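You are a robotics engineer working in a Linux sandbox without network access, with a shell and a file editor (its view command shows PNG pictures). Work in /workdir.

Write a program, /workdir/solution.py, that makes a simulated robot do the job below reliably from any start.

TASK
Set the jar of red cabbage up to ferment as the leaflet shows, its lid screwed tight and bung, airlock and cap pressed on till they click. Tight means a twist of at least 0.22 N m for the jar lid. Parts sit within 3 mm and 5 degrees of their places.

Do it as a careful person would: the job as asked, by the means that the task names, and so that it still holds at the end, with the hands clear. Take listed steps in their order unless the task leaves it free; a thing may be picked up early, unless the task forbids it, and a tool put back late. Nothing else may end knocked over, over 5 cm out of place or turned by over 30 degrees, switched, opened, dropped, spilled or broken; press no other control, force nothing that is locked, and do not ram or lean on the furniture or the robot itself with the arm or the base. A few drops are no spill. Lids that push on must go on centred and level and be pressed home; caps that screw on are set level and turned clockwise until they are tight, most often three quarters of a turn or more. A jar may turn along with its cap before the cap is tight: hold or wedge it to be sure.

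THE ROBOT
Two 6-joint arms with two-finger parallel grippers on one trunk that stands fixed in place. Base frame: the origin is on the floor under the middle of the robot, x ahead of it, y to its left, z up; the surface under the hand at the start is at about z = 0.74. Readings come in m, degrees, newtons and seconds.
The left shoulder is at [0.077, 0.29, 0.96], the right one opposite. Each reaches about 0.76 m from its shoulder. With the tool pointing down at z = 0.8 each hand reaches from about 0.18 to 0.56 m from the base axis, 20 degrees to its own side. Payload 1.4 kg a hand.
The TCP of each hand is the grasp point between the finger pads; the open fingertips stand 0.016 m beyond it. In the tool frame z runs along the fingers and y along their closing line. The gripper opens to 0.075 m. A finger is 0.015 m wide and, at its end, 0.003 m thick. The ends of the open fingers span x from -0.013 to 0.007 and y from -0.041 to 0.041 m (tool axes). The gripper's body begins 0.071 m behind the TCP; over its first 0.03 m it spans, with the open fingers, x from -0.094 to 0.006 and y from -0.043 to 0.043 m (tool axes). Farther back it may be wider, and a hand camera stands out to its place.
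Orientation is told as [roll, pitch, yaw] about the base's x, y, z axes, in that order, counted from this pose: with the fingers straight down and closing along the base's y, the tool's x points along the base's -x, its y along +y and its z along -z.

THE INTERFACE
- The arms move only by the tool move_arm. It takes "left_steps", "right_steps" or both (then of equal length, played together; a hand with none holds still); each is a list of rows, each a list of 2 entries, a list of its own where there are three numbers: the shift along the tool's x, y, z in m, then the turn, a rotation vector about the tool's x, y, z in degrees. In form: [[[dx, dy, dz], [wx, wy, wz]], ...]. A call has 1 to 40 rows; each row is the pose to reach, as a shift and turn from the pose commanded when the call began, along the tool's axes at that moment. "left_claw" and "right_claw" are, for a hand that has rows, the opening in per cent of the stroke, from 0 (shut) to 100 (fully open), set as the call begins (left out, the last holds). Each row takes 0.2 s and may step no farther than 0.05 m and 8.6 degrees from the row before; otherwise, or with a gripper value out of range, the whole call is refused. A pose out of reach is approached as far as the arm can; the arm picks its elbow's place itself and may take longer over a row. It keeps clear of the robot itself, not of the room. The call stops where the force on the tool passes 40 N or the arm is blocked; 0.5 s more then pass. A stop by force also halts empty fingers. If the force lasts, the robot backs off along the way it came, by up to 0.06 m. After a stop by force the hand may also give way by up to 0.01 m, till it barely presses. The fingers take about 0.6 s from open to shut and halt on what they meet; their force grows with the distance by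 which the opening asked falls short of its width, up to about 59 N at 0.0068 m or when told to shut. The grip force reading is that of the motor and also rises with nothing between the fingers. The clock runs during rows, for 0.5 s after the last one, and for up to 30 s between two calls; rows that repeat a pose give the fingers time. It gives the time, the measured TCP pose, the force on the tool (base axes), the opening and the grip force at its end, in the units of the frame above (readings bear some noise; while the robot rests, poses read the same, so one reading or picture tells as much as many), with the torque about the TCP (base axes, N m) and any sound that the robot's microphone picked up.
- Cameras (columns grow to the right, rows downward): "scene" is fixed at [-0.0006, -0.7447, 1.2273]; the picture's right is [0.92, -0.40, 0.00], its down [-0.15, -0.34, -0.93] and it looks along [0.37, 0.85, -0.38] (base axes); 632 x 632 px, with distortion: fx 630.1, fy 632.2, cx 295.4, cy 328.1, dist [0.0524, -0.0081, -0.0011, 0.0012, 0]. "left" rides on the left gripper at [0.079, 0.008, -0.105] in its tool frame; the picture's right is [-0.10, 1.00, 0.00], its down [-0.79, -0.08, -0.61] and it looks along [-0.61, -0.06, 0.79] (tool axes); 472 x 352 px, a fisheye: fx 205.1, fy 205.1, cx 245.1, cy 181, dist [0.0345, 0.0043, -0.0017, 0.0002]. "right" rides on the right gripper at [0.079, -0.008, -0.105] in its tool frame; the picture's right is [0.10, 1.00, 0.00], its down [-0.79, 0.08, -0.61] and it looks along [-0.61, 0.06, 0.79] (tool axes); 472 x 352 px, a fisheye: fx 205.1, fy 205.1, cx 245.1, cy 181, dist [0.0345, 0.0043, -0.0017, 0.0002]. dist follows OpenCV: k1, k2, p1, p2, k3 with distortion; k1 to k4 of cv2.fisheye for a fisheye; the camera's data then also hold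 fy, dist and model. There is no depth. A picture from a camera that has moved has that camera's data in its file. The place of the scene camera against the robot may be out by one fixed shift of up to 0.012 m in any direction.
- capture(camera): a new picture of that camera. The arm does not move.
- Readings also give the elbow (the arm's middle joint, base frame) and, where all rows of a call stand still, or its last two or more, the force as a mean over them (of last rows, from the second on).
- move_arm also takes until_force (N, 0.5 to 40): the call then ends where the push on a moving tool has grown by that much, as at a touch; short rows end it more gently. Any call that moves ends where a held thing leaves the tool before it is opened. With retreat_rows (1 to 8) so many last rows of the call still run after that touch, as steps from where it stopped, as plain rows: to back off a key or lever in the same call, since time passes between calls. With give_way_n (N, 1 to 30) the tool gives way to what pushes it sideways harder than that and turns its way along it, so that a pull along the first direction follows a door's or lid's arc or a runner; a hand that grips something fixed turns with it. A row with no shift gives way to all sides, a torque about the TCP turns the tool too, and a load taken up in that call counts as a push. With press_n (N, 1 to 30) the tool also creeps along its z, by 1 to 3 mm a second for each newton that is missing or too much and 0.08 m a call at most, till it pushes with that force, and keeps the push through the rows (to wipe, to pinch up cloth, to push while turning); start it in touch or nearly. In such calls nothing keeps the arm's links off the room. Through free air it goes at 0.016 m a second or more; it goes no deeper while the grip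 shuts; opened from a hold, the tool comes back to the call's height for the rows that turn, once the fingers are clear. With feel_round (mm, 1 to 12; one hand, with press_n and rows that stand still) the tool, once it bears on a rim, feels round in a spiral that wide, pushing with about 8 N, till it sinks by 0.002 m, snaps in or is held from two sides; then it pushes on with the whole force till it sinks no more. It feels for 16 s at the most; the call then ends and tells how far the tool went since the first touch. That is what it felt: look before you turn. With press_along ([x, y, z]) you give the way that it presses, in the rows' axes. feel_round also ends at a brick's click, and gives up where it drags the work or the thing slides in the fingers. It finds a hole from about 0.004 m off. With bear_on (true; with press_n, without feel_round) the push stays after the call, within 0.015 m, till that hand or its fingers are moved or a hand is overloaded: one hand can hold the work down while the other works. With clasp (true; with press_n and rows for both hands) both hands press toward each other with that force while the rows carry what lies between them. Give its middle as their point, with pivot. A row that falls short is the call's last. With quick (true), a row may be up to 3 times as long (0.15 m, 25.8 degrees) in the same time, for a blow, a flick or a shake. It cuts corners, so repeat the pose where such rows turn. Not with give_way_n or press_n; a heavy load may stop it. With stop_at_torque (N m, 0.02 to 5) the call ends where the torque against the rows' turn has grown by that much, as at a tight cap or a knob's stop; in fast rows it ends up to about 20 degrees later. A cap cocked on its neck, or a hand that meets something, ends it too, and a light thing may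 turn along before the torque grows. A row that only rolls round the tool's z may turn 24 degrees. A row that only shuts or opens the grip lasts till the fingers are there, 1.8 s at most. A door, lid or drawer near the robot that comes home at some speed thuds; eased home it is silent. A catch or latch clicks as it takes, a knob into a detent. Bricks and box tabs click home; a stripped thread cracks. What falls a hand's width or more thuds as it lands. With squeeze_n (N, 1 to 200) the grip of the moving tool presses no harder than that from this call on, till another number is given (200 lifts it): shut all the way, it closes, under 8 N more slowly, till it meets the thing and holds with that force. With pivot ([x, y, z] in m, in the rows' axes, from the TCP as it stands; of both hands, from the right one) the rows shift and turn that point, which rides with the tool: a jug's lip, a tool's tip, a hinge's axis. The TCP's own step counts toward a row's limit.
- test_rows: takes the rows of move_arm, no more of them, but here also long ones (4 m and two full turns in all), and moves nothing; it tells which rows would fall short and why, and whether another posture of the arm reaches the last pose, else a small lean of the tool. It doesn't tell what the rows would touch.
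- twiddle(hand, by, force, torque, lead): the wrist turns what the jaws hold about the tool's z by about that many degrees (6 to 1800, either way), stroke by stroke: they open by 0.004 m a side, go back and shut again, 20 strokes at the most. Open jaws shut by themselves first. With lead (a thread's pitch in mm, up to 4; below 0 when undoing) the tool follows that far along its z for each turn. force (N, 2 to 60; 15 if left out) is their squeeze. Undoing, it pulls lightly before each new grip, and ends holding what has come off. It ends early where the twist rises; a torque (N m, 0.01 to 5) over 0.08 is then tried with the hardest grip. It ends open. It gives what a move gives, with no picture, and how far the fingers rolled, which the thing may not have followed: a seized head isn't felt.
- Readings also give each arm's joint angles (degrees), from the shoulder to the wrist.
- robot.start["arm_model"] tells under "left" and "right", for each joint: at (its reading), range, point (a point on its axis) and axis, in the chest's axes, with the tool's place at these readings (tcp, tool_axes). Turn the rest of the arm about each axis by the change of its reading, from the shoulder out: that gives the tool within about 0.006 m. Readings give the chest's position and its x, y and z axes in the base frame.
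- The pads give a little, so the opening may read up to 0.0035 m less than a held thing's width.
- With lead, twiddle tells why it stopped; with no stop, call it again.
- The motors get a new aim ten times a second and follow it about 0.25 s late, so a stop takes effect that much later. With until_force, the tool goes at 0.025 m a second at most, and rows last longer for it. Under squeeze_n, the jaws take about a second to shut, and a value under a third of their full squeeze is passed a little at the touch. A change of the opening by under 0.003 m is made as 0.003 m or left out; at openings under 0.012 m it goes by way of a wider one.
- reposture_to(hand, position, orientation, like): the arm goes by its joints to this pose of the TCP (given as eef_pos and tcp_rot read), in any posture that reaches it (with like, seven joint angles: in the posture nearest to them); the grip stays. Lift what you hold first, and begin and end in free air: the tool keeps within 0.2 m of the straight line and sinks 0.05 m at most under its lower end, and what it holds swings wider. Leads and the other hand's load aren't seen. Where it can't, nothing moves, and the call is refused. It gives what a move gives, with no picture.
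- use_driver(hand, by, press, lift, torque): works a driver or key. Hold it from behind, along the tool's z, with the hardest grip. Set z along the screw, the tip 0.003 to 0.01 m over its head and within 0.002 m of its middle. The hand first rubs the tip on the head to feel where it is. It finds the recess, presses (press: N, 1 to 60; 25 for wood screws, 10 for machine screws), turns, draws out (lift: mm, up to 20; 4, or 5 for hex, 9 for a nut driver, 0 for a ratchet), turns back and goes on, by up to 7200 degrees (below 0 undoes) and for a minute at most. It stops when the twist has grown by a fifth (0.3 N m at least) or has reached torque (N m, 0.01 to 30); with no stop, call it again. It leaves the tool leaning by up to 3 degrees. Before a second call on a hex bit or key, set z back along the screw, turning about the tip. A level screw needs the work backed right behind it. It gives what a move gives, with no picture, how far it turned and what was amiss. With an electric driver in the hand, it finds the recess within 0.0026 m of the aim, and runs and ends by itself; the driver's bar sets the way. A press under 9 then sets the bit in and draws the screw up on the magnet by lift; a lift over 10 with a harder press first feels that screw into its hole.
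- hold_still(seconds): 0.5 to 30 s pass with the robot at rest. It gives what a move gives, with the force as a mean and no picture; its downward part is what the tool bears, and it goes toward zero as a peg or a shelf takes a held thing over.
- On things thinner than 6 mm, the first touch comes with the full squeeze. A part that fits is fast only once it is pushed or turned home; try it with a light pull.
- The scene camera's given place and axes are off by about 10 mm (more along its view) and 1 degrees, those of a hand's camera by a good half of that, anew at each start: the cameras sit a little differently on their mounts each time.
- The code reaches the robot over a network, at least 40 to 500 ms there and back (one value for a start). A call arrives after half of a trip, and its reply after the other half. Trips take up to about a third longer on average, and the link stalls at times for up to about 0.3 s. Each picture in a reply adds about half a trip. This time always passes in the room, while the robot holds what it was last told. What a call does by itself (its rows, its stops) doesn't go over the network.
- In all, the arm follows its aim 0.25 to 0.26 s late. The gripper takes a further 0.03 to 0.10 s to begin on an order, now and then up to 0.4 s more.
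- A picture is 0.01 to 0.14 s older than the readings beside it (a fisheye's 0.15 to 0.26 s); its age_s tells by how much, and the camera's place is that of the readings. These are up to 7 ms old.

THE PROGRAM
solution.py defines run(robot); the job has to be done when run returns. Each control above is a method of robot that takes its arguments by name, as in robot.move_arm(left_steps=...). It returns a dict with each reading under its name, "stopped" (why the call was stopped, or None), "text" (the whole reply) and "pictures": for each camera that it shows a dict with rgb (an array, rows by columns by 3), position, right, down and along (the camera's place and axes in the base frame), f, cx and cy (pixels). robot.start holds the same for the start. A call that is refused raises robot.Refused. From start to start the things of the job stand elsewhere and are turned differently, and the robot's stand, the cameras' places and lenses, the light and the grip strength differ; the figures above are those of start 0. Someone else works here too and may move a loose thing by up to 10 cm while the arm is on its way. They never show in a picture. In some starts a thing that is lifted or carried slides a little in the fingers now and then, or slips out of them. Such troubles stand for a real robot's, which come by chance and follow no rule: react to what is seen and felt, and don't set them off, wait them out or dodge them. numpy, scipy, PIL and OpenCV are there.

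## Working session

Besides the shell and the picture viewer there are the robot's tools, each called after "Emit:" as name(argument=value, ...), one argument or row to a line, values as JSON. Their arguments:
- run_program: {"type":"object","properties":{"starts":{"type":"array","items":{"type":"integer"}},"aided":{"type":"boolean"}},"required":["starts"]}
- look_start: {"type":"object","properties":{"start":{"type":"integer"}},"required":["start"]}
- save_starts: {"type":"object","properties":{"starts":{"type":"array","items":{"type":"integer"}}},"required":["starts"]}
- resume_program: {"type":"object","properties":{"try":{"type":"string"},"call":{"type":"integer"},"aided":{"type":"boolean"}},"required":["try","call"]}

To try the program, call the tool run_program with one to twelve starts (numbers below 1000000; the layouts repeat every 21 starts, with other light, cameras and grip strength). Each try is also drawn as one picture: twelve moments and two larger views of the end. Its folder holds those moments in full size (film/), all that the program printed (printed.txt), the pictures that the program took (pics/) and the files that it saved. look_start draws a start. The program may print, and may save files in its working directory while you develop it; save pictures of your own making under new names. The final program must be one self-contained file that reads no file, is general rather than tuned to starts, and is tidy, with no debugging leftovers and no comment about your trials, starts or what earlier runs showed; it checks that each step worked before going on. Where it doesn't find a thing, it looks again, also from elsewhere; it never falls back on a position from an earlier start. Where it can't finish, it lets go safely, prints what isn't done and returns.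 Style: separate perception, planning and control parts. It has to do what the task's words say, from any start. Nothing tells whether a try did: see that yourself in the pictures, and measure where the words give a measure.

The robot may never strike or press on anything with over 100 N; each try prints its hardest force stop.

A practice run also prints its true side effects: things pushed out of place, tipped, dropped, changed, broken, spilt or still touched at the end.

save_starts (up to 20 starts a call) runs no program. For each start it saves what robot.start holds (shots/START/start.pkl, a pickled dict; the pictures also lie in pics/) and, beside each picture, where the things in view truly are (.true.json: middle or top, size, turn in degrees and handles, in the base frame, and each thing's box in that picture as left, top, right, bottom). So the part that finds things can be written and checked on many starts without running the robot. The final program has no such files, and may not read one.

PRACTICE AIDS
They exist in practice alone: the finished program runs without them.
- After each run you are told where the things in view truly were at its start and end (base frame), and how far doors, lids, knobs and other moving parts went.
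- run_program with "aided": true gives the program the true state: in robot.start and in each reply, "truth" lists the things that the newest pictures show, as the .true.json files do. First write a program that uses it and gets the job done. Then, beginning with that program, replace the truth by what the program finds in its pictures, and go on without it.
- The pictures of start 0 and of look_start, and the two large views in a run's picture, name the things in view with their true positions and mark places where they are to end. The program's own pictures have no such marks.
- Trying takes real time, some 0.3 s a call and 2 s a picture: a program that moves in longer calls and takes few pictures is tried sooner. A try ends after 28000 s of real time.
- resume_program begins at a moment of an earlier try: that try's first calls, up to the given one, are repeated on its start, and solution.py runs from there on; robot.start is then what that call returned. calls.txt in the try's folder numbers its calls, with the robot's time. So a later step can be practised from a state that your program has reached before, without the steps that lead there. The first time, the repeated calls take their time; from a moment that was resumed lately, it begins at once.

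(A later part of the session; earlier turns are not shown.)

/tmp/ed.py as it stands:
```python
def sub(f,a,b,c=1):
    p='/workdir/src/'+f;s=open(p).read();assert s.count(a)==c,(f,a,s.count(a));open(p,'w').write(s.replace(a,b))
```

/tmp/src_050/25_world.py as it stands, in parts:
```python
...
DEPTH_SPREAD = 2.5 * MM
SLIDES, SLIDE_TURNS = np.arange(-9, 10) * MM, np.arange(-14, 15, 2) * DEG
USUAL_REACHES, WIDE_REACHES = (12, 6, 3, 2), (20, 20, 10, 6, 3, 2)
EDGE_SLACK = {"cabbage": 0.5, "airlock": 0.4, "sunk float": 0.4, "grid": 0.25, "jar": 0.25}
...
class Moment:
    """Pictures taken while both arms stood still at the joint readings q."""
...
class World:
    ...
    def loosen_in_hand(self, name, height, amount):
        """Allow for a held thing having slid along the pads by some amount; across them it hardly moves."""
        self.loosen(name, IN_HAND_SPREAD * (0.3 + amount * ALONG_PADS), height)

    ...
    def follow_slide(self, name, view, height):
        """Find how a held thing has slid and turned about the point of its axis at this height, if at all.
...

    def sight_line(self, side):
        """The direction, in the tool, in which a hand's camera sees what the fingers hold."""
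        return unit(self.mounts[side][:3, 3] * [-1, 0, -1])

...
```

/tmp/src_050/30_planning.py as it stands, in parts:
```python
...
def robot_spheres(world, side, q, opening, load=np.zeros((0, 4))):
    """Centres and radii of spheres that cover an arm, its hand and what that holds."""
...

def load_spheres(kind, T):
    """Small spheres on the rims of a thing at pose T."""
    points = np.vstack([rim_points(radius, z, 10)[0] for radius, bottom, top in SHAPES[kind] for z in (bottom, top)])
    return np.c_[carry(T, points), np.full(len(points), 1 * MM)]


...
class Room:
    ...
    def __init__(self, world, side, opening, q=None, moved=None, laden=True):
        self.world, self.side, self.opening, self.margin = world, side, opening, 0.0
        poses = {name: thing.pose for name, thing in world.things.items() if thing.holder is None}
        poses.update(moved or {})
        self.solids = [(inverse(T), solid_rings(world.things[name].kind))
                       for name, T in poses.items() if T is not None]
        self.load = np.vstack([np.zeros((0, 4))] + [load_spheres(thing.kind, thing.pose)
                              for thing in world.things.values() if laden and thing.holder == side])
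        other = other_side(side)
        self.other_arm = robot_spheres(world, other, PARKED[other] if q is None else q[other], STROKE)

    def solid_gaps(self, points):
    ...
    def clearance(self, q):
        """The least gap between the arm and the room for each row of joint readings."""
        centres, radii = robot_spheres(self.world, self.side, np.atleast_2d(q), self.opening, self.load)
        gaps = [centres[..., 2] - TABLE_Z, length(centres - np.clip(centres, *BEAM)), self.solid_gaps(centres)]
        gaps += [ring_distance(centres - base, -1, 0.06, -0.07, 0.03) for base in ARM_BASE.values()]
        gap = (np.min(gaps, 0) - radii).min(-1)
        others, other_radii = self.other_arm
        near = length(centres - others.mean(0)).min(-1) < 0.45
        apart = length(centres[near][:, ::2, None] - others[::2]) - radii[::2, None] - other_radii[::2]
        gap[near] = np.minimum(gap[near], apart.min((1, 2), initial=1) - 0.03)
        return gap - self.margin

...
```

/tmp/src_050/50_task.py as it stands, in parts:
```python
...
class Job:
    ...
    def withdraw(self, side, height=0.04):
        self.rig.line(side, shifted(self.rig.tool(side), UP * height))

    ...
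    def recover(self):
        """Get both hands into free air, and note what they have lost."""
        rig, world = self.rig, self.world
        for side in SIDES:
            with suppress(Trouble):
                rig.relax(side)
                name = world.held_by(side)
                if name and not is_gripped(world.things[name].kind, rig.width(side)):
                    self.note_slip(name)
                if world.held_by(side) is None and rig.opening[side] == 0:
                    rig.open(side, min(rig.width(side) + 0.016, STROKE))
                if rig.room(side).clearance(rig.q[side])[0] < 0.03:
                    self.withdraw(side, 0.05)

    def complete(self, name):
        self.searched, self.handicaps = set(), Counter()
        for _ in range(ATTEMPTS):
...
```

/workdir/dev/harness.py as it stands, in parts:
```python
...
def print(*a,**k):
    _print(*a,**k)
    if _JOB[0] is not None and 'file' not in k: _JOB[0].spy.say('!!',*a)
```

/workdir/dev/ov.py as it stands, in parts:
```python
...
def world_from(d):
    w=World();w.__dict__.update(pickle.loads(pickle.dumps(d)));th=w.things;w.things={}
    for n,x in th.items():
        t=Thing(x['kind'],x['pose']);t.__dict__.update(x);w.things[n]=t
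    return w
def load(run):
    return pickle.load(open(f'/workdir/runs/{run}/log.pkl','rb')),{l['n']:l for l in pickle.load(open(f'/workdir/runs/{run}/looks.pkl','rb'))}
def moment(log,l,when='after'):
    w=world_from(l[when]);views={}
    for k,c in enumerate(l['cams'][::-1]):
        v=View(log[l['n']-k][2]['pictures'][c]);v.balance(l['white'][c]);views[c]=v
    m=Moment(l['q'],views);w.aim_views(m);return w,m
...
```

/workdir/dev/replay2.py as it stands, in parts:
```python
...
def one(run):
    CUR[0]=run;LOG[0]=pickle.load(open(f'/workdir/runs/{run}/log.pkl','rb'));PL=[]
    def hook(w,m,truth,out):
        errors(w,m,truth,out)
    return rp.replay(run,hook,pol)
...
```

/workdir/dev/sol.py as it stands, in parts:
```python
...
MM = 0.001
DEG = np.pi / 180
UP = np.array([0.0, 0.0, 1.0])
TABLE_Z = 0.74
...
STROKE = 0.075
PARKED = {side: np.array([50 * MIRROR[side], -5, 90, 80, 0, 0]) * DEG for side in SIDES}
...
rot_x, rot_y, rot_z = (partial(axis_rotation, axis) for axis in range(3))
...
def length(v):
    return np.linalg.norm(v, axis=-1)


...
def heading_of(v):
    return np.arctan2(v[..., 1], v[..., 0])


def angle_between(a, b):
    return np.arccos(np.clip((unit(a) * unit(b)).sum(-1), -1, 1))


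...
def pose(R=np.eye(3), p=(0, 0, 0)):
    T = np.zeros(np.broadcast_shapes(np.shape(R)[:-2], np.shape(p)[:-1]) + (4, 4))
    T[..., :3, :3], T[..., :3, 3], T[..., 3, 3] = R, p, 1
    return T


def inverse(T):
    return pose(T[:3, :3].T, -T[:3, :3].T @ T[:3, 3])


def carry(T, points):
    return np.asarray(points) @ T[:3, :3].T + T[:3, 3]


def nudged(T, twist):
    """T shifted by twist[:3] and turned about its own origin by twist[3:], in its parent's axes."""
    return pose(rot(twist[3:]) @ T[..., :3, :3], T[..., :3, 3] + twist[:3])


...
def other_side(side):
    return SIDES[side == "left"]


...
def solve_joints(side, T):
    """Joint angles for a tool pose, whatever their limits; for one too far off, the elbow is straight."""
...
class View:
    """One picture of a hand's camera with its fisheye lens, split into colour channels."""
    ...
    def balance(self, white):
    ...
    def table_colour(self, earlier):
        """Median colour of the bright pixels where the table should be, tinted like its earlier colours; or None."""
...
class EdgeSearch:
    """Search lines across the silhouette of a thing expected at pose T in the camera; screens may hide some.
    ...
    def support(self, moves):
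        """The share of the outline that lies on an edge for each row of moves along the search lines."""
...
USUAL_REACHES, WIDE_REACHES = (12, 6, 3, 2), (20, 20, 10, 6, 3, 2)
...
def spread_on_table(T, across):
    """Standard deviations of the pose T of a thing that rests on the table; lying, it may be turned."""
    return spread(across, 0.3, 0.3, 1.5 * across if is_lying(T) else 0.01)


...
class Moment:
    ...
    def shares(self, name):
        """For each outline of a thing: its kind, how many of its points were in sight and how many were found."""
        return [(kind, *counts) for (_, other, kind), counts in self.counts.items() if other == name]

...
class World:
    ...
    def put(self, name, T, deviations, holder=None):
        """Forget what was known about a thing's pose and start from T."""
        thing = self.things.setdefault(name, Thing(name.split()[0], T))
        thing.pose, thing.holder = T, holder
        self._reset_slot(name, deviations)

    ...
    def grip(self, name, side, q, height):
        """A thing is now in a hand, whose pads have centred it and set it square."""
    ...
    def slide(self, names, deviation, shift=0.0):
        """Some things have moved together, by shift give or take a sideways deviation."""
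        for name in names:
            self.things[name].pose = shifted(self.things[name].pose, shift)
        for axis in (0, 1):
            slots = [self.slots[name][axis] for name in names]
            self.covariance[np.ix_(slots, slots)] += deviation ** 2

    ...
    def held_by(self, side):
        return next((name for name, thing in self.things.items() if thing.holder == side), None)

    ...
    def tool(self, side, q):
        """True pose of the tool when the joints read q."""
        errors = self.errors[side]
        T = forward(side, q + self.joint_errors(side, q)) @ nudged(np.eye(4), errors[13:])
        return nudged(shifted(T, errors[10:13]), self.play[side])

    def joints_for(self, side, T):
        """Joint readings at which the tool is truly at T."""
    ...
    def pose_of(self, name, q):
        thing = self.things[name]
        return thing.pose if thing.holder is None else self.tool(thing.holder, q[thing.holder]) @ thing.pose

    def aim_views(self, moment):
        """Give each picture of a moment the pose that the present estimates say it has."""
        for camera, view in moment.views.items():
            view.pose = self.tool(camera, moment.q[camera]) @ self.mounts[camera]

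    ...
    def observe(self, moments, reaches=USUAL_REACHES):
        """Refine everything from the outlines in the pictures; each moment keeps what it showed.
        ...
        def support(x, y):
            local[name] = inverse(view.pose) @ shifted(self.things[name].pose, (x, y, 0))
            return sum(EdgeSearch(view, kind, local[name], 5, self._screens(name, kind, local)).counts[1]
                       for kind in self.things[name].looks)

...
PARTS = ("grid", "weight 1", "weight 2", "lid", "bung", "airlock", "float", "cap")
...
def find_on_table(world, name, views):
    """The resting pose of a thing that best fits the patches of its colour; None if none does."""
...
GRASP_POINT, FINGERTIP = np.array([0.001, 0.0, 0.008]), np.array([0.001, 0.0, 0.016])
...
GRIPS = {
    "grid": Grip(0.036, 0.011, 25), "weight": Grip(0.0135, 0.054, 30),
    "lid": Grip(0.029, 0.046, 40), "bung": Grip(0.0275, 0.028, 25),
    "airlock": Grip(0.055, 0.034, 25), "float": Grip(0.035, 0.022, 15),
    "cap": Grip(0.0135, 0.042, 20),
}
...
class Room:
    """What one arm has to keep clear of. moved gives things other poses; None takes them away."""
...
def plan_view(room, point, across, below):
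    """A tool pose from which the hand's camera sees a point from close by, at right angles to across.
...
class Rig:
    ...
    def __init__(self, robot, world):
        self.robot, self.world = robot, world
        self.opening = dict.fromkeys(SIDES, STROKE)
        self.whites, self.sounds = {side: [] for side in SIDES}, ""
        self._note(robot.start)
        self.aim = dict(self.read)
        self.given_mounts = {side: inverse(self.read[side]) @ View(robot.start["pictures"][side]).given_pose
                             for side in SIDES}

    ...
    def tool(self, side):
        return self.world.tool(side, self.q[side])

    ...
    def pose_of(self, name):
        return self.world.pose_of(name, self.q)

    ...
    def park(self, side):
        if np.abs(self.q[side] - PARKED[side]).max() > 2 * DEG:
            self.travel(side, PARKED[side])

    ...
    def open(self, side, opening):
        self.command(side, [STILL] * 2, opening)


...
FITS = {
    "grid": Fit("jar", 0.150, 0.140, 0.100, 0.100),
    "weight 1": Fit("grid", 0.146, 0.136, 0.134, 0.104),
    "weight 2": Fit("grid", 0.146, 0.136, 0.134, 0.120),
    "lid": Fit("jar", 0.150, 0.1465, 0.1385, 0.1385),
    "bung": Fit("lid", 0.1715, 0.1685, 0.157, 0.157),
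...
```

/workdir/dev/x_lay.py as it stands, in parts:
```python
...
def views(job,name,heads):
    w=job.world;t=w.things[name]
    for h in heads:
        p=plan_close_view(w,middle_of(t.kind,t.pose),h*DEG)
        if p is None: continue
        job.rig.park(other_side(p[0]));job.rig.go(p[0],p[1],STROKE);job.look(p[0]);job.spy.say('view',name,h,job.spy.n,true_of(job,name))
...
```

View /tmp/a.png

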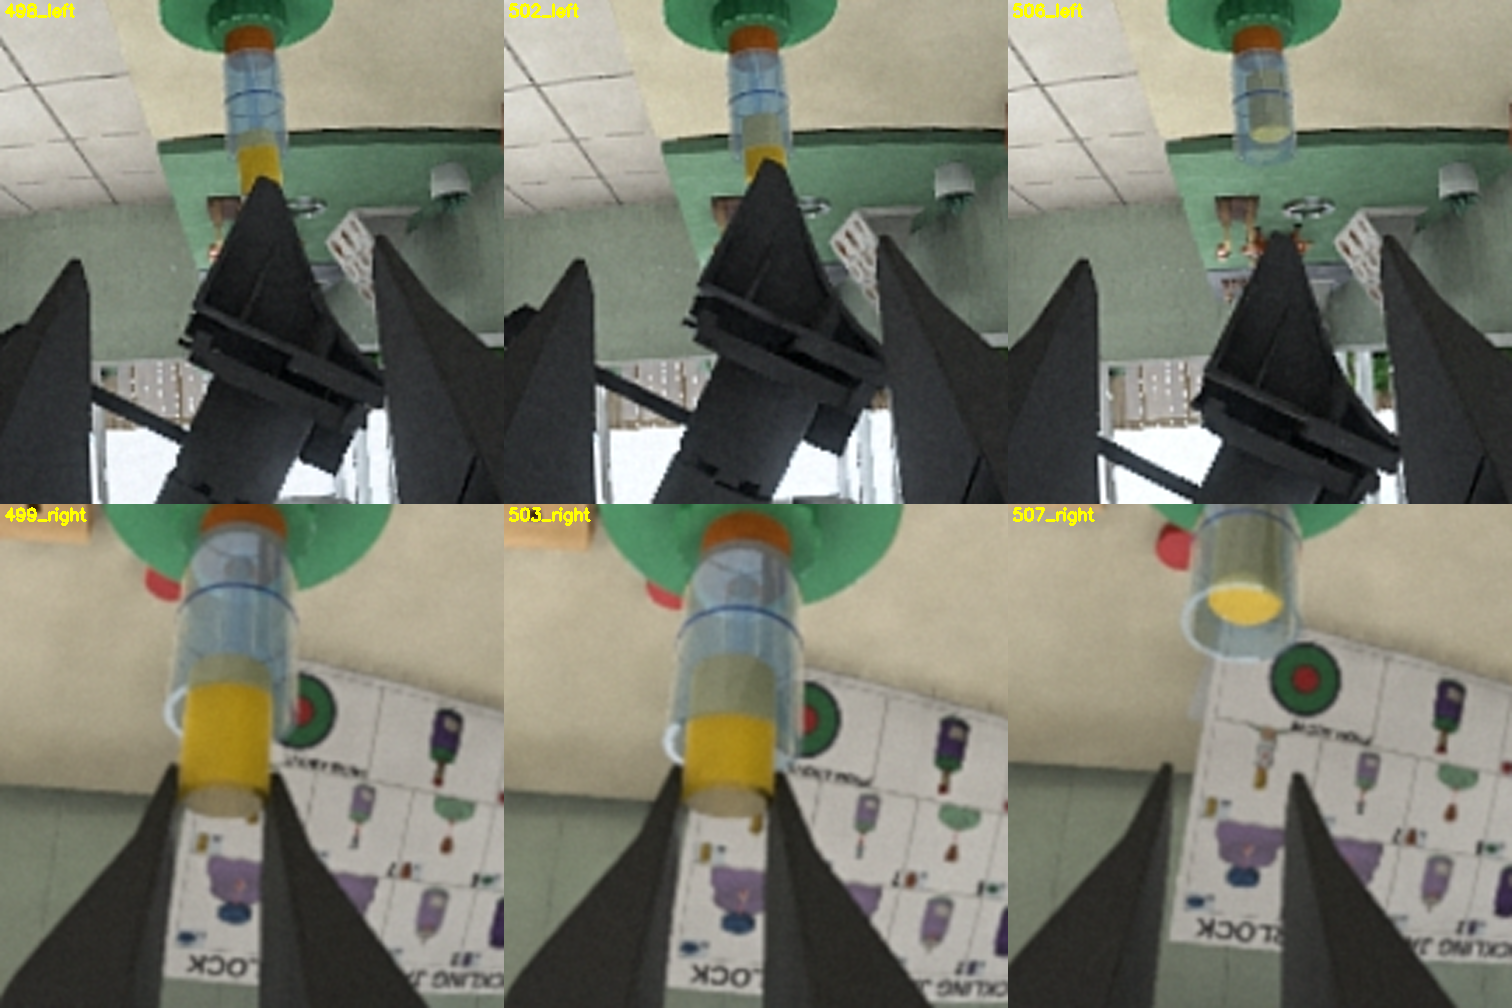

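```bash
cd /workdir && cp -r src /tmp/src_051 && cat > /tmp/e1.py <<'E'
import sys; sys.path.insert(0,'/tmp')
from ed import sub
sub('30_planning.py','''        others, other_radii = self.other_arm
        near = length(centres - others.mean(0)).min(-1) < 0.45
        apart = length(centres[near][:, ::2, None] - others[::2]) - radii[::2, None] - other_radii[::2]
''','''        others, other_radii = self.other_arm
        near = length(centres - others.mean(0)).min(-1) < 0.45
        centres, radii = thinned(centres[near], radii)
        apart = length(centres[:, :, None] - others) - radii[:, None] - other_radii
''')
sub('30_planning.py','''        self.other_arm = robot_spheres(world, other, PARKED[other] if q is None else q[other], STROKE)
''','''        self.other_arm = thinned(*robot_spheres(world, other, PARKED[other] if q is None else q[other], STROKE))
''')
sub('30_planning.py','''def load_spheres(kind, T):
''','''def thinned(centres, radii):
    """All large spheres, and every second small one."""
    kept = (radii > 0.03) | (np.arange(len(radii)) % 2 == 0)
    return centres[..., kept, :], radii[kept]


def load_spheres(kind, T):
''')
sub('50_task.py','''        """Get both hands into free air, and note what they have lost."""
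        rig, world = self.rig, self.world
''','''        """Get both hands into free air and out of each other's way, and note what they have lost."""
        rig, world = self.rig, self.world
        crowded = "meet the other arm" in rig.reply["text"]
''')
sub('50_task.py','''                    self.withdraw(side, 0.05)
''','''                    self.withdraw(side, 0.05)
                if crowded and world.held_by(side) is None:
                    rig.park(side)
''')
E
python3 /tmp/e1.py && python3 dev/build.py && python3 -c "
import pickle
print('text' in pickle.load(open('/workdir/shots/0/start.pkl','rb')), 'text' in pickle.load(open('/workdir/runs/052_start2414/log.pkl','rb'))[0][2])"; cat dev/replay2.py; cat dev/t_plan2.py | head -40
```

```text
True True
"""replay with joints from the readings (mode 1) or as logged (mode 0); the survey is redone"""
import sys;sys.path.insert(0,'/workdir/dev')
import replay as rp
from replay import *
import t_sv,glob,time
MODE=[1]
def qread(log,n):
    while log[n][0]=='capture': n-=1
    return {s:solve_joints(s,read_pose(log[n][2],s)) for s in SIDES}
_build=rp.build
def build2(log,d):
    m=_build(log,d)
    if MODE[0]: m.q=qread(log,d['n'])
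    return m
rp.build=build2
_wf=rp.world_from
CUR=[None]
def wf(d):
    if not MODE[0]: return _wf(d)
    job,log=t_sv.survey('/workdir/runs/'+CUR[0]);w=job.world;o=_wf(d)
    if length(w.things['weight 1'].pose[:3,3]-o.things['weight 1'].pose[:3,3])>0.03:
        w.things['weight 1'],w.things['weight 2']=w.things['weight 2'],w.things['weight 1'];w.slots['weight 1'],w.slots['weight 2']=w.slots['weight 2'],w.slots['weight 1']
    return w
rp.world_from=wf
def pol(w,name,a,n):
    if MODE[0] and name in('grip','let_go'):
        a=list(a);a[2 if name=='grip' else 1]=qread(LOG[0],n);getattr(w,name)(*a);return True
LOG=[None]
def one(run):
    CUR[0]=run;LOG[0]=pickle.load(open(f'/workdir/runs/{run}/log.pkl','rb'));PL=[]
    def hook(w,m,truth,out):
        errors(w,m,truth,out)
    return rp.replay(run,hook,pol)
RUNS=[d.split('/')[-1] for d in sorted(glob.glob('/workdir/runs/035_*')) if d[-2:] not in('83',)]
def bench(runs):
    from multiprocessing import Pool
    with Pool(2) as p: res=dict(zip(runs,p.map(one,runs,1)))
    summary(res);return res
if __name__=='__main__':
    for MODE[0] in (0,1):
        t=time.time();print('mode',MODE[0]);bench(RUNS);print(time.time()-t,flush=True)
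import sys,glob,re,time;sys.path.insert(0,'/workdir/dev')
from ov import *
def upgrade(w):
    if getattr(w,'table_borders',None) is None: w.table_borders=ConvexHull([t.pose[:2,3] for t in w.things.values()]).equations
    return w
if __name__=='__main__':
    L={}
    for f in sorted(glob.glob('/workdir/runs/*/state_survey.pkl')): L[int(re.search(r'start(\d+)',f).group(1))%21]=f
    for k in (list(map(int,sys.argv[1:])) or sorted(L)):
        w=upgrade(world_from(pickle.load(open(L[k],'rb'))['world']));out=[];t0=time.time()
        for n in PARTS:
            f=FITS[n];seat=standing(w.things['jar'].pose[:2,3],TABLE_Z+f.lowest);lifts=np.linspace(0,f.entry+STANDOFF-f.lowest,3);s=n[:3]
            for _ in range(4):
                p=plan_pick(w,n,seat,lifts,Counter())
                if p is None:
                    d=plan_tug(w,n);s+=' TUG' if d else ' NOTUG'
                    if not d: break
                    w.things[n].pose=nudged(d.hand,d.twist)@inverse(d.hand)@w.things[n].pose;continue
                q=w.joints_for(p.side,p.hand)
                s+=' %s%.0f/%.0f'%(p.side[0],angle_between(p.hand[:3,2],-w.things[n].pose[:3,2])/DEG,joint_room(q)/DEG)
                if p.relay is None:
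                    h=plan_place(Room(w,p.side,0.05,moved={n:None},laden=False),inverse(p.hand)@w.things[n].pose,seat,lifts)
                    s+='/%.0f'%(min(joint_room(w.joints_for(p.side,shifted(h,UP*l))) for l in lifts)/DEG) if h is not None else '/X';break
                s+=' R(%.2f,%.2f)'%tuple(p.relay[:2,3]);w.things[n].pose=p.relay
            out.append(s);w.things[n].pose=standing(w.things['jar'].pose[:2,3],TABLE_Z+f.rest)
        print(k,'|'.join(out),'%.0fs'%(time.time()-t0),flush=True)
```

```bash
cd /workdir && cat dev/replay.py && cat > dev/t_post.py <<'E'
"""Collect the look that ends each bring, with its pictures, and compare observer plans."""
import sys,glob,re,os;sys.path.insert(0,'/workdir/dev')
from ov import *
def collect(run):
    L=open(f'/workdir/runs/{run}/trace.txt').read().split('\n');log,looks=load(run);out=[];n=0
    for l in L:
        m=re.match(r'#(\d+) ',l)
        if m:n=int(m[1])
        if l.startswith('-- enter') and n in looks and len(looks[n]['cams'])==2:
            lk=looks[n];out.append(dict(run=run,name=l[9:],look=lk,log={k:log[k] for k in(n-1,n)}))
    return out
if __name__=='__main__':
    runs=[d.split('/')[-1] for p in ('046','049','050') for d in sorted(glob.glob(f'/workdir/runs/{p}_*'))]
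    C=sum((collect(r) for r in runs),[]);pickle.dump(C,open('/tmp/posts.pkl','wb'));print(len(C))
    from collections import defaultdict
    S=defaultdict(list);D=defaultdict(list)
    for c in C:
        w,m=moment(c['log'],c['look'],'before');w.observe([m]);name=c['name'];side=w.things[name].holder;o=other_side(side)
        k=w.things[name].kind;e,f=m.counts[o,name,k];e2,f2=m.counts[side,name,k];S[k].append((e,f,f/max(e,1),f2/max(e2,1)))
        fit=FITS[name];base=w.things[fit.base];pt=np.r_[base.pose[:2,3],TABLE_Z+fit.entry]
        T=plan_view(Room(w,o,STROKE,m.q),pt,heading_of(w.tool(side,m.q[side])[:3,1])-np.pi/2,0 if name in PARTS[4:] else fit.entry)
        D[k].append((length(m.views[o].pose[:3,3]-pt),np.nan if T is None else length((T@w.mounts[o])[:3,3]-pt)))
    for k,v in S.items():
        v=np.array(v);d=np.array(D[k]);print(k,len(v),'exp',np.percentile(v[:,0],[0,10,50]),'share',np.percentile(v[:,2],[0,5,25,50]),'own',np.percentile(v[:,3],[0,5,25,50]),'dist old/new',np.nanmean(d,0),'none',np.isnan(d[:,1]).sum(),'farther',(d[:,1]>d[:,0]+0.02).sum())
E
time python3 dev/t_post.py
```

```text
"""Replay the estimator over a run's pictures; report errors of held/checked things against their base."""
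import sys,pickle,os
os.environ['OMP_NUM_THREADS']='1';os.environ['OPENBLAS_NUM_THREADS']='1'
sys.path.insert(0,'/workdir/dev')
from ov import *
import sol
cv2.setNumThreads(1)
NM={'pickle weight':'weight','jar lid':'lid','rubber bung':'bung','airlock float':'float','airlock cap':'cap','pickling jar':'jar','pressing grid':'grid','airlock':'airlock','airlock stand':'stand'}
def build(log,d):
    views={}
    for k,c in enumerate(d['cams'][::-1]):
        v=View(log[d['n']-k][2]['pictures'][c] if d['n'] else log[0][2]['pictures'][c]);v.balance(d['white'].get(c,np.array([200.,190,165])));views[c]=v
    m=Moment(d['q'],{c:views[c] for c in d['cams']});m.n=d['n'];return m
def truth_of(truth,w,q,name):
    k=w.things[name].kind;m=middle_of(k,w.pose_of(name,q));c=[x for x in truth if NM.get(x['name'])==k]
    return min(c,key=lambda x:np.linalg.norm(np.array(x['centre'])-m)) if c else None
def replay(run,hook=None,policy=None):
    log=pickle.load(open(f'/workdir/runs/{run}/log.pkl','rb'));ev=pickle.load(open(f'/workdir/runs/{run}/events.pkl','rb'))
    st=pickle.load(open(f'/workdir/runs/{run}/state_survey.pkl','rb'));w=world_from(st['world'])
    n0=int([l for l in open(f'/workdir/runs/{run}/trace.txt') if l.startswith('== checkpoint survey')][0].split()[-1])
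    out=[];last=None;skip=False
    for name,n,a in ev:
        if n<=n0: continue
        if name=='observe':
            if not a or (last==n and len(a)==1): continue
            last=n;ms=[build(log,d) for d in a]
            for c,v in ms[0].views.items():
                nm=w.held_by(c)
                if nm and len(ms)==1:
                    h=GRIPS[w.things[nm].kind].height;T0=w.things[nm].pose;w.follow_slide(nm,v,h);T1=w.things[nm].pose
                    if T1 is not T0 and SLID[0]: print('   slid',run,n,nm,(carry(T1,UP*h)-carry(T0,UP*h))*1000,round(twist_between(T0,T1)[4]/DEG))
            w.observe(ms)
            if len(ms)==1:
                truth=sum((log[n-k][2].get('truth',[]) for k in range(len(ms[0].views))),[])
                if hook: hook(w,ms[0],truth,out)
        elif name=='put' and len(a[0])>3: continue
        elif name=='loosen' and w.things[a[0][0]].holder and run<'022': continue
        elif policy and policy(w,name,a[0],n): continue
        else: getattr(w,name)(*a[0],**a[1])
    return out
def errors(w,m,truth,out):
    for name,t in w.things.items():
        if not t.holder or len(m.views)<2: continue
        base=FITS[name].base;a,b=truth_of(truth,w,m.q,name),truth_of(truth,w,m.q,base)
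        if a is None or b is None: continue
        T=w.pose_of(name,m.q);est=middle_of(t.kind,T)-middle_of(w.things[base].kind,w.things[base].pose);tr=np.array(a['centre'])-np.array(b['centre'])
        if length(tr[:2])>0.01: continue
        e=(est-tr)*1000;e[2]=(middle_of(t.kind,T)[2]-a['centre'][2])*1000
        f=unit(w.tool(t.holder,m.q[t.holder])[:3,0]*[-1,-1,0]);out.append((m.n,name,e[:2]@f[:2],np.cross(f,e)[2],e[2],angle_between(T[:3,2],UP)/DEG,a['tilt']))
def summary(res):
    from collections import defaultdict
    by=defaultdict(list)
    for run,out in res.items():
        per=defaultdict(list)
        for o in out: per[o[1]].append(o[2:])
        for k,v in per.items(): by[k.split()[0]].append(np.r_[np.mean(v[-3:],0)[:3],np.mean([abs(x[3]-x[4]) for x in v[-3:]])])
    tot=[]
    for k,v in by.items():
        v=np.array(v);r=np.hypot(v[:,0],v[:,1]);tot+=list(r)
        print('%-8s n%2d fwd %+.2f±%.2f side %+.2f±%.2f z %+.2f±%.2f tilt %.1f max %.1f | rms %.2f max %.2f'%(k,len(v),v[:,0].mean(),v[:,0].std(),v[:,1].mean(),v[:,1].std(),v[:,2].mean(),v[:,2].std(),v[:,3].mean(),v[:,3].max(),np.sqrt((r**2).mean()),r.max()))
    print('all rms %.3f'%np.sqrt(np.mean(np.square(tot))))
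def one(run): return replay(run,errors,POLICY[0])
POLICY=[None];SLID=['-s' in sys.argv]
def bench(runs,policy=None,show=False):
    from multiprocessing import Pool
    POLICY[0]=policy
    with Pool(min(len(runs),os.cpu_count())) as p: res=dict(zip(runs,p.map(one,runs,1)))
    if show:
        for r,out in res.items():
            for o in out: print(r,o[0],o[1],np.round(o[2:],1))
    summary(res);return res
if __name__=='__main__': bench([a for a in sys.argv[1:] if a[0]!='-'],show='-v' in sys.argv)
284
grid 36 exp [176. 183. 185.] share [0.13 0.27 0.5  0.68] own [0.01 0.02 0.1  0.38] dist old/new [0.33 0.32] none 0 farther 0
weight 72 exp [39.  57.3 68. ] share [0.35 0.46 0.71 0.81] own [0.41 0.48 0.6  0.76] dist old/new [0.33 0.32] none 0 farther 0
lid 36 exp [117.  136.  152.5] share [0.44 0.52 0.62 0.74] own [0.3  0.44 0.54 0.61] dist old/new [0.33 0.32] none 0 farther 0
bung 35 exp [36. 42. 72.] share [0.43 0.53 0.72 0.77] own [0.04 0.49 0.66 0.77] dist old/new [0.28 0.28] none 0 farther 0
airlock 35 exp [ 57.   85.8 116. ] share [0.73 0.74 0.83 0.89] own [0.04 0.16 0.51 0.64] dist old/new [0.3  0.29] none 0 farther 1
float 35 exp [31.  37.8 65. ] share [0.31 0.56 0.68 0.8 ] own [0.31 0.57 0.73 0.92] dist old/new [0.28 0.28] none 0 farther 0
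cap 35 exp [33. 43. 55.] share [0.42 0.47 0.66 0.75] own [0.5  0.54 0.58 0.6 ] dist old/new [0.3  0.29] none 0 farther 0
real	1m29.445s
user	1m55.897s
sys	0m1.680s
```

```bash
cd /workdir && cat > dev/t_refit.py <<'E'
import sys,os;os.environ['OMP_NUM_THREADS']='1';os.environ['OPENBLAS_NUM_THREADS']='1'
sys.path.insert(0,'/workdir/dev')
from ov import *
from multiprocessing import Pool
cv2.setNumThreads(1)
C=pickle.load(open('/tmp/posts.pkl','rb'))
TURNS=np.arange(-60,61,5)*DEG
SH=np.array(list(product(np.arange(-7,7.1,1),repeat=2)))
def turned(T,h,a): return nudged(T,np.r_[np.cross(h*T[:3,2],[0,a,0]),0,a,0])
def turned(T,h,a):
    p=carry(T,UP*h);return pose(rot_y(a),p-rot_y(a)@p)@T
def supports(w,m,name,contrast):
    t=w.things[name];h=GRIPS[t.kind].height;tool=w.tool(t.holder,m.q[t.holder]);out=[]
    for a in TURNS:
        row=[]
        for c in (t.holder,other_side(t.holder)):
            v=m.views[c];s=EdgeSearch(v,t.kind,inverse(v.pose)@tool@turned(t.pose,h,a),10,by_contrast=contrast)
            row+=[s.support(SH@s.expected.normals.T).max(),len(s.expected.points)]
        out.append(row)
    return np.array(out)
def one(i):
    c=C[i];w,m=moment(c['log'],c['look'],'before');w.observe([m])
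    return [supports(w,m,c['name'],k) for k in (False,True)]
if __name__=='__main__':
    with Pool(2) as p: R=np.array(p.map(one,range(len(C))))
    np.save('/tmp/refit.npy',R)
    kinds=np.array([c['name'].split()[0] for c in C])
    for k in np.unique(kinds):
        for ci in (0,1):
            r=R[kinds==k,ci]
            for lab,s in (('own',r[:,:,0]),('obs',r[:,:,2]),('sum',r[:,:,0]+r[:,:,2])):
                best=TURNS[s.argmax(1)]/DEG;far=np.abs(TURNS)>19*DEG;near=np.abs(TURNS)<6*DEG
                mg=s[:,near].max(1)-s[:,far].max(1)
                print(k,ci,lab,'|best|>10:',(np.abs(best)>10).sum(),'peak',np.percentile(s[:,near].max(1),[0,50]),'margin',np.percentile(mg,[0,10,50]))
E
time python3 dev/t_refit.py
```

```text
airlock 0 own |best|>10: 10 peak [0.1  0.39] margin [-0.18 -0.1   0.05]
airlock 0 obs |best|>10: 0 peak [0.49 0.63] margin [0.12 0.28 0.41]
airlock 0 sum |best|>10: 1 peak [0.71 1.01] margin [-0.02  0.24  0.45]
airlock 1 own |best|>10: 10 peak [0.1  0.39] margin [-0.18 -0.1   0.05]
airlock 1 obs |best|>10: 0 peak [0.49 0.63] margin [0.12 0.28 0.41]
airlock 1 sum |best|>10: 1 peak [0.71 1.01] margin [-0.02  0.24  0.45]
bung 0 own |best|>10: 9 peak [0.04 0.54] margin [-0.12 -0.03  0.06]
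bung 0 obs |best|>10: 0 peak [0.41 0.69] margin [0.19 0.23 0.34]
bung 0 sum |best|>10: 0 peak [0.76 1.22] margin [0.2  0.35 0.44]
bung 1 own |best|>10: 8 peak [0.36 0.61] margin [-0.16 -0.06  0.05]
bung 1 obs |best|>10: 0 peak [0.68 0.82] margin [0.19 0.24 0.33]
bung 1 sum |best|>10: 0 peak [1.21 1.42] margin [0.17 0.31 0.41]
cap 0 own |best|>10: 0 peak [0.42 0.56] margin [0.04 0.06 0.11]
cap 0 obs |best|>10: 1 peak [0.41 0.68] margin [-0.1   0.04  0.26]
cap 0 sum |best|>10: 0 peak [0.93 1.23] margin [0.16 0.19 0.49]
cap 1 own |best|>10: 0 peak [0.65 0.79] margin [0.04 0.12 0.22]
cap 1 obs |best|>10: 1 peak [0.55 0.78] margin [-0.06  0.12  0.26]
cap 1 sum |best|>10: 0 peak [1.21 1.58] margin [0.22 0.37 0.55]
float 0 own |best|>10: 2 peak [0.22 0.74] margin [-0.27  0.05  0.13]
float 0 obs |best|>10: 2 peak [0.41 0.71] margin [-0.02  0.13  0.32]
float 0 sum |best|>10: 1 peak [0.63 1.44] margin [-0.09  0.25  0.46]
float 1 own |best|>10: 1 peak [0.53 0.82] margin [-0.03  0.16  0.21]
float 1 obs |best|>10: 0 peak [0.49 0.84] margin [0.07 0.23 0.36]
float 1 sum |best|>10: 1 peak [1.02 1.64] margin [0.06 0.44 0.62]
grid 0 own |best|>10: 8 peak [0.09 0.4 ] margin [-0.09 -0.05  0.17]
grid 0 obs |best|>10: 1 peak [0.18 0.59] margin [-0.    0.08  0.43]
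grid 0 sum |best|>10: 0 peak [0.51 0.89] margin [0.17 0.25 0.49]
grid 1 own |best|>10: 0 peak [0.39 0.62] margin [0.03 0.1  0.21]
grid 1 obs |best|>10: 0 peak [0.51 0.78] margin [0.08 0.17 0.31]
grid 1 sum |best|>10: 0 peak [1.19 1.39] margin [0.34 0.43 0.54]
lid 0 own |best|>10: 0 peak [0.31 0.47] margin [0.14 0.16 0.27]
lid 0 obs |best|>10: 0 peak [0.4  0.62] margin [0.21 0.27 0.4 ]
lid 0 sum |best|>10: 0 peak [0.73 1.08] margin [0.39 0.55 0.71]
lid 1 own |best|>10: 0 peak [0.51 0.71] margin [0.12 0.19 0.32]
lid 1 obs |best|>10: 0 peak [0.57 0.78] margin [0.23 0.31 0.37]
lid 1 sum |best|>10: 0 peak [1.19 1.51] margin [0.48 0.54 0.74]
weight 0 own |best|>10: 6 peak [0.36 0.61] margin [-0.05  0.    0.26]
weight 0 obs |best|>10: 2 peak [0.38 0.72] margin [-0.08  0.13  0.3 ]
weight 0 sum |best|>10: 0 peak [0.94 1.31] margin [0.18 0.41 0.59]
weight 1 own |best|>10: 2 peak [0.55 0.7 ] margin [-0.01  0.07  0.21]
weight 1 obs |best|>10: 1 peak [0.55 0.81] margin [-0.    0.21  0.32]
weight 1 sum |best|>10: 0 peak [1.29 1.5 ] margin [0.23 0.39 0.59]
real	1m16.715s
user	2m29.781s
sys	0m0.303s
```

```bash
cd /workdir && cat > /tmp/e2.py <<'E'
import sys; sys.path.insert(0,'/tmp')
from ed import sub
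sub('25_world.py','''    def sight_line(self, side):
''','''    def follow_swing(self, name, moment, height):
        """Find whether a held thing has swung far about the closing line, which its own camera may mistake.

        If the pictures of a moment together bear that out, the estimate follows; returns whether they did.
        """
        thing = self.things[name]
        tool, pivot = self.tool(thing.holder, moment.q[thing.holder]), carry(thing.pose, UP * height)
        poses = pose(rot_y(SWINGS), pivot - rot_y(SWINGS) @ pivot) @ thing.pose
        shifts = np.array(list(product(range(-7, 8), repeat=2)))
        support = np.zeros(len(poses))
        for (i, T), view in product(enumerate(poses), moment.views.values()):
            search = EdgeSearch(view, thing.kind, inverse(view.pose) @ tool @ T, 10, by_contrast=True)
            support[i] += search.support(shifts @ search.expected.normals.T).max()
        if len(moment.views) < 2 or support.max() < support[np.abs(SWINGS) < 6 * DEG].max() + 0.1:
            return False
        thing.pose = poses[support.argmax()]
        self.loosen_in_hand(name, height, 4)
        return True

    def sight_line(self, side):
''')
sub('25_world.py','''SLIDES, SLIDE_TURNS = np.arange(-9, 10) * MM, np.arange(-14, 15, 2) * DEG
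''','''SLIDES, SLIDE_TURNS, SWINGS = np.arange(-9, 10) * MM, np.arange(-14, 15, 2) * DEG, np.arange(-60, 61, 5) * DEG
''')
E
python3 /tmp/e2.py && python3 dev/build.py && cat > dev/t_refit2.py <<'E'
import sys,os;os.environ['OMP_NUM_THREADS']='1';os.environ['OPENBLAS_NUM_THREADS']='1'
sys.path.insert(0,'/workdir/dev')
from ov import *
from multiprocessing import Pool
cv2.setNumThreads(1)
C=pickle.load(open('/tmp/posts.pkl','rb'))
def turned(T,h,a):
    p=carry(T,UP*h);return pose(rot_y(a),p-rot_y(a)@p)@T
def look(w,m,name,h):
    w.follow_slide(name,m.views[w.things[name].holder],h);w.observe([m])
def one(a):
    i,d=a;c=C[i];name=c['name'];ref=world_from(c['look']['after']).things[name].pose
    w,m=moment(c['log'],c['look'],'before');t=w.things[name];h=GRIPS[t.kind].height
    def err(): return angle_between(t.pose[:3,2],ref[:3,2])/DEG,length(t.pose[:3,3]-ref[:3,3])*1000
    t.pose=turned(t.pose,h,d*DEG)
    own=Moment(m.q,{t.holder:m.views[t.holder]})
    if d:
        for _ in range(2): look(w,own,name,h)
    look(w,m,name,h);e0=err();k=0
    while k<2 and w.follow_swing(name,m,h):
        k+=1;w.observe([m],WIDE_REACHES[2:]);
    if k: look(w,m,name,h)
    return e0+err()+(k,)
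if __name__=='__main__':
    kinds=np.array([c['name'].split()[0] for c in C])
    with Pool(2) as p:
        for d in (0,25,-25,40,-40):
            idx=np.arange(len(C)) if d==0 else np.flatnonzero(np.isin(kinds,['bung','float','cap','airlock','grid']))[::3]
            R=np.array(p.map(one,[(i,d) for i in idx]))
            for k in np.unique(kinds[idx]):
                r=R[kinds[idx]==k];print(d,k,len(r),'bad before',(r[:,0]>8).sum(),'fired',(r[:,4]>0).sum(),'bad after',(r[:,2]>8).sum(),'med err',np.median(r[:,2:4],0),'max',r[:,2:4].max(0),flush=True)
E
time python3 dev/t_refit2.py
```

```text
0 airlock 35 bad before 0 fired 0 bad after 0 med err [0.05 0.07] max [0.6  0.41]
0 bung 35 bad before 0 fired 0 bad after 0 med err [0.03 0.03] max [0.16 0.09]
0 cap 35 bad before 0 fired 0 bad after 0 med err [0.02 0.02] max [0.07 0.22]
0 float 35 bad before 0 fired 0 bad after 0 med err [0.03 0.03] max [0.13 0.11]
0 grid 36 bad before 0 fired 0 bad after 0 med err [0.03 0.04] max [0.09 0.16]
0 lid 36 bad before 0 fired 0 bad after 0 med err [0.02 0.02] max [0.16 0.3 ]
0 weight 72 bad before 0 fired 0 bad after 0 med err [0.03 0.03] max [0.13 0.1 ]
25 airlock 11 bad before 11 fired 11 bad after 0 med err [0.57 0.83] max [4.02 1.92]
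25 bung 11 bad before 9 fired 9 bad after 0 med err [0.3  0.28] max [1.68 0.6 ]
25 cap 11 bad before 9 fired 6 bad after 3 med err [0.5  0.87] max [29.14  9.07]
25 float 13 bad before 9 fired 7 bad after 2 med err [0.55 0.45] max [18.23  7.05]
25 grid 13 bad before 13 fired 13 bad after 0 med err [0.2  1.09] max [0.55 2.92]
-25 airlock 11 bad before 10 fired 9 bad after 1 med err [1.05 0.99] max [13.66 12.08]
-25 bung 11 bad before 10 fired 8 bad after 2 med err [0.75 0.56] max [19.33  7.97]
-25 cap 11 bad before 10 fired 10 bad after 1 med err [0.16 0.44] max [8.99 2.8 ]
-25 float 13 bad before 4 fired 3 bad after 1 med err [1.42 0.29] max [26.57 16.45]
-25 grid 13 bad before 10 fired 10 bad after 0 med err [0.15 0.89] max [0.5  1.77]
40 airlock 11 bad before 11 fired 11 bad after 0 med err [1.02 1.06] max [3.87 2.04]
40 bung 11 bad before 11 fired 11 bad after 0 med err [0.46 0.27] max [1.25 0.68]
40 cap 11 bad before 11 fired 11 bad after 1 med err [0.24 0.33] max [8.89 2.79]
40 float 13 bad before 13 fired 13 bad after 0 med err [0.54 0.41] max [1.37 5.17]
40 grid 13 bad before 13 fired 13 bad after 0 med err [0.16 0.9 ] max [0.61 3.64]
-40 airlock 11 bad before 11 fired 10 bad after 1 med err [1.58 1.03] max [30.28 36.79]
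-40 bung 11 bad before 11 fired 7 bad after 4 med err [1.19 1.37] max [42.52 18.6 ]
-40 cap 11 bad before 11 fired 10 bad after 3 med err [0.18 0.46] max [28.83  9.08]
-40 float 13 bad before 12 fired 8 bad after 5 med err [1.25 7.63] max [37.76 16.51]
-40 grid 13 bad before 13 fired 13 bad after 0 med err [0.16 0.96] max [0.67 3.42]
real	3m27.123s
user	6m32.568s
sys	0m0.372s
```

```bash
cd /workdir && cat > /tmp/e3.py <<'E'
import sys; sys.path.insert(0,'/tmp')
from ed import sub
sub('25_world.py','''        shifts = np.array(list(product(range(-7, 8), repeat=2)))
''','''        shifts = np.array(list(product(range(-13, 14), repeat=2)))
''')
sub('25_world.py','''tool @ T, 10, by_contrast=True)''','''tool @ T, 16, by_contrast=True)''')
sub('25_world.py','''        self.loosen_in_hand(name, height, 4)
        return True
''','''        self.loosen_in_hand(name, height, 5)
        self.observe([moment], WIDE_REACHES)
        return True
''')
E
python3 /tmp/e3.py && python3 dev/build.py && sed -i 's/k+=1;w.observe(\[m\],WIDE_REACHES\[2:\]);/k+=1/' dev/t_refit2.py && time python3 dev/t_refit2.py
```

```text
0 airlock 35 bad before 0 fired 1 bad after 0 med err [0.05 0.07] max [7.13 1.59]
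0 bung 35 bad before 0 fired 0 bad after 0 med err [0.03 0.03] max [0.16 0.09]
0 cap 35 bad before 0 fired 0 bad after 0 med err [0.02 0.02] max [0.07 0.22]
0 float 35 bad before 0 fired 0 bad after 0 med err [0.03 0.03] max [0.13 0.11]
0 grid 36 bad before 0 fired 0 bad after 0 med err [0.03 0.04] max [0.09 0.16]
0 lid 36 bad before 0 fired 0 bad after 0 med err [0.02 0.02] max [0.16 0.3 ]
0 weight 72 bad before 0 fired 0 bad after 0 med err [0.03 0.03] max [0.13 0.1 ]
25 airlock 11 bad before 11 fired 11 bad after 0 med err [0.57 0.85] max [4.01 1.93]
25 bung 11 bad before 9 fired 9 bad after 0 med err [0.27 0.28] max [1.36 0.62]
25 cap 11 bad before 9 fired 7 bad after 2 med err [0.3  0.49] max [27.47  8.73]
25 float 13 bad before 9 fired 7 bad after 2 med err [0.58 0.56] max [18.23  7.05]
25 grid 13 bad before 13 fired 13 bad after 0 med err [0.21 1.05] max [0.57 3.04]
-25 airlock 11 bad before 10 fired 10 bad after 0 med err [1.02 1.03] max [4.83 1.9 ]
-25 bung 11 bad before 10 fired 8 bad after 2 med err [0.77 0.57] max [19.33  7.97]
-25 cap 11 bad before 10 fired 10 bad after 1 med err [0.13 0.44] max [8.99 2.8 ]
-25 float 13 bad before 4 fired 3 bad after 1 med err [1.42 0.29] max [26.57 16.45]
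-25 grid 13 bad before 10 fired 10 bad after 0 med err [0.19 0.98] max [0.51 3.56]
40 airlock 11 bad before 11 fired 11 bad after 0 med err [0.92 0.99] max [3.7  2.13]
40 bung 11 bad before 11 fired 11 bad after 0 med err [0.48 0.3 ] max [1.23 0.7 ]
40 cap 11 bad before 11 fired 11 bad after 1 med err [0.25 0.35] max [8.88 2.78]
40 float 13 bad before 13 fired 13 bad after 0 med err [0.5  0.49] max [1.62 5.36]
40 grid 13 bad before 13 fired 13 bad after 0 med err [0.16 0.89] max [0.62 3.66]
-40 airlock 11 bad before 11 fired 11 bad after 0 med err [1.44 0.84] max [4.63 2.04]
-40 bung 11 bad before 11 fired 8 bad after 4 med err [1.68 1.81] max [42.52 18.6 ]
-40 cap 11 bad before 11 fired 10 bad after 3 med err [0.16 0.48] max [28.83  8.67]
-40 float 13 bad before 12 fired 9 bad after 3 med err [0.7  7.69] max [37.76 16.51]
-40 grid 13 bad before 13 fired 13 bad after 0 med err [0.16 0.96] max [0.66 3.51]
real	3m53.909s
user	7m22.225s
sys	0m0.465s
```

```bash
cd /workdir && cat > dev/t_2326.py <<'E'
import sys,json;sys.path.insert(0,'/workdir/dev')
from ov import *
st=pickle.load(open('/workdir/runs/052_start2326/state_lid.pkl','rb'));w=world_from(st['world']);gm=st['rig']['given_mounts'];wh=st['rig']['whites']
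q=dict(PARKED)
def mom(*names):
    V={}
    for n in names:
        c=n.split('_')[1];p=json.load(open(f'/workdir/runs/051_start2326/pics/{n}.json'));p['rgb']=cv2.imread(f'/workdir/runs/051_start2326/pics/{n}.png')[...,::-1].copy()
        v=View(p);x=v.table_colour(wh[c]);v.balance(wh[c][-1] if x is None else x);V[c]=v;q[c]=solve_joints(c,v.given_pose@inverse(gm[c]))
    m=Moment(dict(q),V);w.aim_views(m);return m
def lean(T): return np.arcsin(T[2,2])/DEG
w.slide(['jar','grid','weight 1','weight 2','lid'],2*MM)
ms=[mom(f'{n}_left') for n in (377,382,384,386,388,390,414,416,418)]
for m in ms[:1]:
    T=find_on_table(w,'bung',[v for m in ms[1:] for v in m.views.values()]);print('found',T[:3,3],lean(T))
w.put('bung',T,spread_on_table(T,10));w.observe(ms[1:]);print('obs',lean(w.things['bung'].pose),w.things['bung'].pose[:3,3])
for n in (420,422):
    w.slide(['bung'],4*MM if n==420 else 0);m=mom(f'{n}_left');w.observe([m],WIDE_REACHES if n==420 else USUAL_REACHES);print(n,lean(w.things['bung'].pose),m.shares('bung'))
t=w.things['bung'];R=w.tool('left',q['left'])[:3,:3];hand=pose(R,carry(t.pose,UP*0.0275)-R@GRASP_POINT);q['left']=w.joints_for('left',hand);w.grip('bung','left',q,0.0275)
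def show(tag,m): print(tag,'axis in tool %.1f'%(np.arctan2(t.pose[0,2],-t.pose[2,2])/DEG),carry(t.pose,UP*0.0275)*1000,m.shares('bung'))
show('grip',m)
for ns in (['427_left'],['429_left'],['432_left','433_right']):
    m=mom(*ns);w.follow_slide('bung',m.views['left'],0.0275);w.observe([m]);show(ns,m)
for _ in range(2): print(w.follow_swing('bung',m,0.0275));show('swing',m)
for ns in (['441_left','442_right'],['447_left','449_right']):
    m=mom(*ns);w.follow_slide('bung',m.views['left'],0.0275);w.observe([m]);show(ns,m);print(angle_between(w.pose_of('bung',m.q)[:3,2],UP)/DEG)
E
python3 dev/t_2326.py; cat > /tmp/x.py <<'E'
import sys;sys.path.insert(0,'/workdir/dev')
from t_refit2 import *
for i,c in enumerate(C):
    if c['name']=='airlock':
        r=one((i,0))
        if r[4]:
            print(c['run'],c['look']['n'],r);n=c['look']['n']
            print([ (x['name'],x['tilt']) for x in c['log'][n][2]['truth'] if x['name']=='airlock'])
E
python3 /tmp/x.py
```

```text
found [0.56 0.24 0.75] 20.000000000000007
obs 20.197555193588858 [0.56 0.23 0.75]
420 20.218333743506086 [('bung', np.int64(76), np.int64(76))]
422 20.243225541065254 [('bung', np.int64(78), np.int64(78))]
grip axis in tool 39.7 [1. 0. 8.] [('bung', np.int64(78), np.int64(78))]
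['427_left'] axis in tool 42.7 [ 4.42  0.07 10.24] [('bung', np.int64(59), np.int64(23))]
['429_left'] axis in tool 43.5 [ 4.54  0.04 10.1 ] [('bung', np.int64(51), np.int64(31))]
['432_left', '433_right'] axis in tool 43.0 [ 4.35  0.04 10.81] [('bung', np.int64(49), np.int64(38)), ('bung', np.int64(80), np.int64(29))]
False
swing axis in tool 43.0 [ 4.35  0.04 10.81] [('bung', np.int64(49), np.int64(38)), ('bung', np.int64(80), np.int64(29))]
False
swing axis in tool 43.0 [ 4.35  0.04 10.81] [('bung', np.int64(49), np.int64(38)), ('bung', np.int64(80), np.int64(29))]
['441_left', '442_right'] axis in tool 43.9 [ 4.23  0.03 11.54] [('bung', np.int64(53), np.int64(29)), ('bung', np.int64(57), np.int64(27))]
5.517296477891134
['447_left', '449_right'] axis in tool 57.5 [ 6.69  0.05 11.11] [('bung', np.int64(57), np.int64(48)), ('bung', np.int64(68), np.int64(52))]
19.0209435678105
049_start1886 373 (np.float64(0.04767209927602518), np.float64(0.0601871887357636), np.float64(7.130874868727756), np.float64(1.5865775757644065), 1)
[('airlock', 1)]
```

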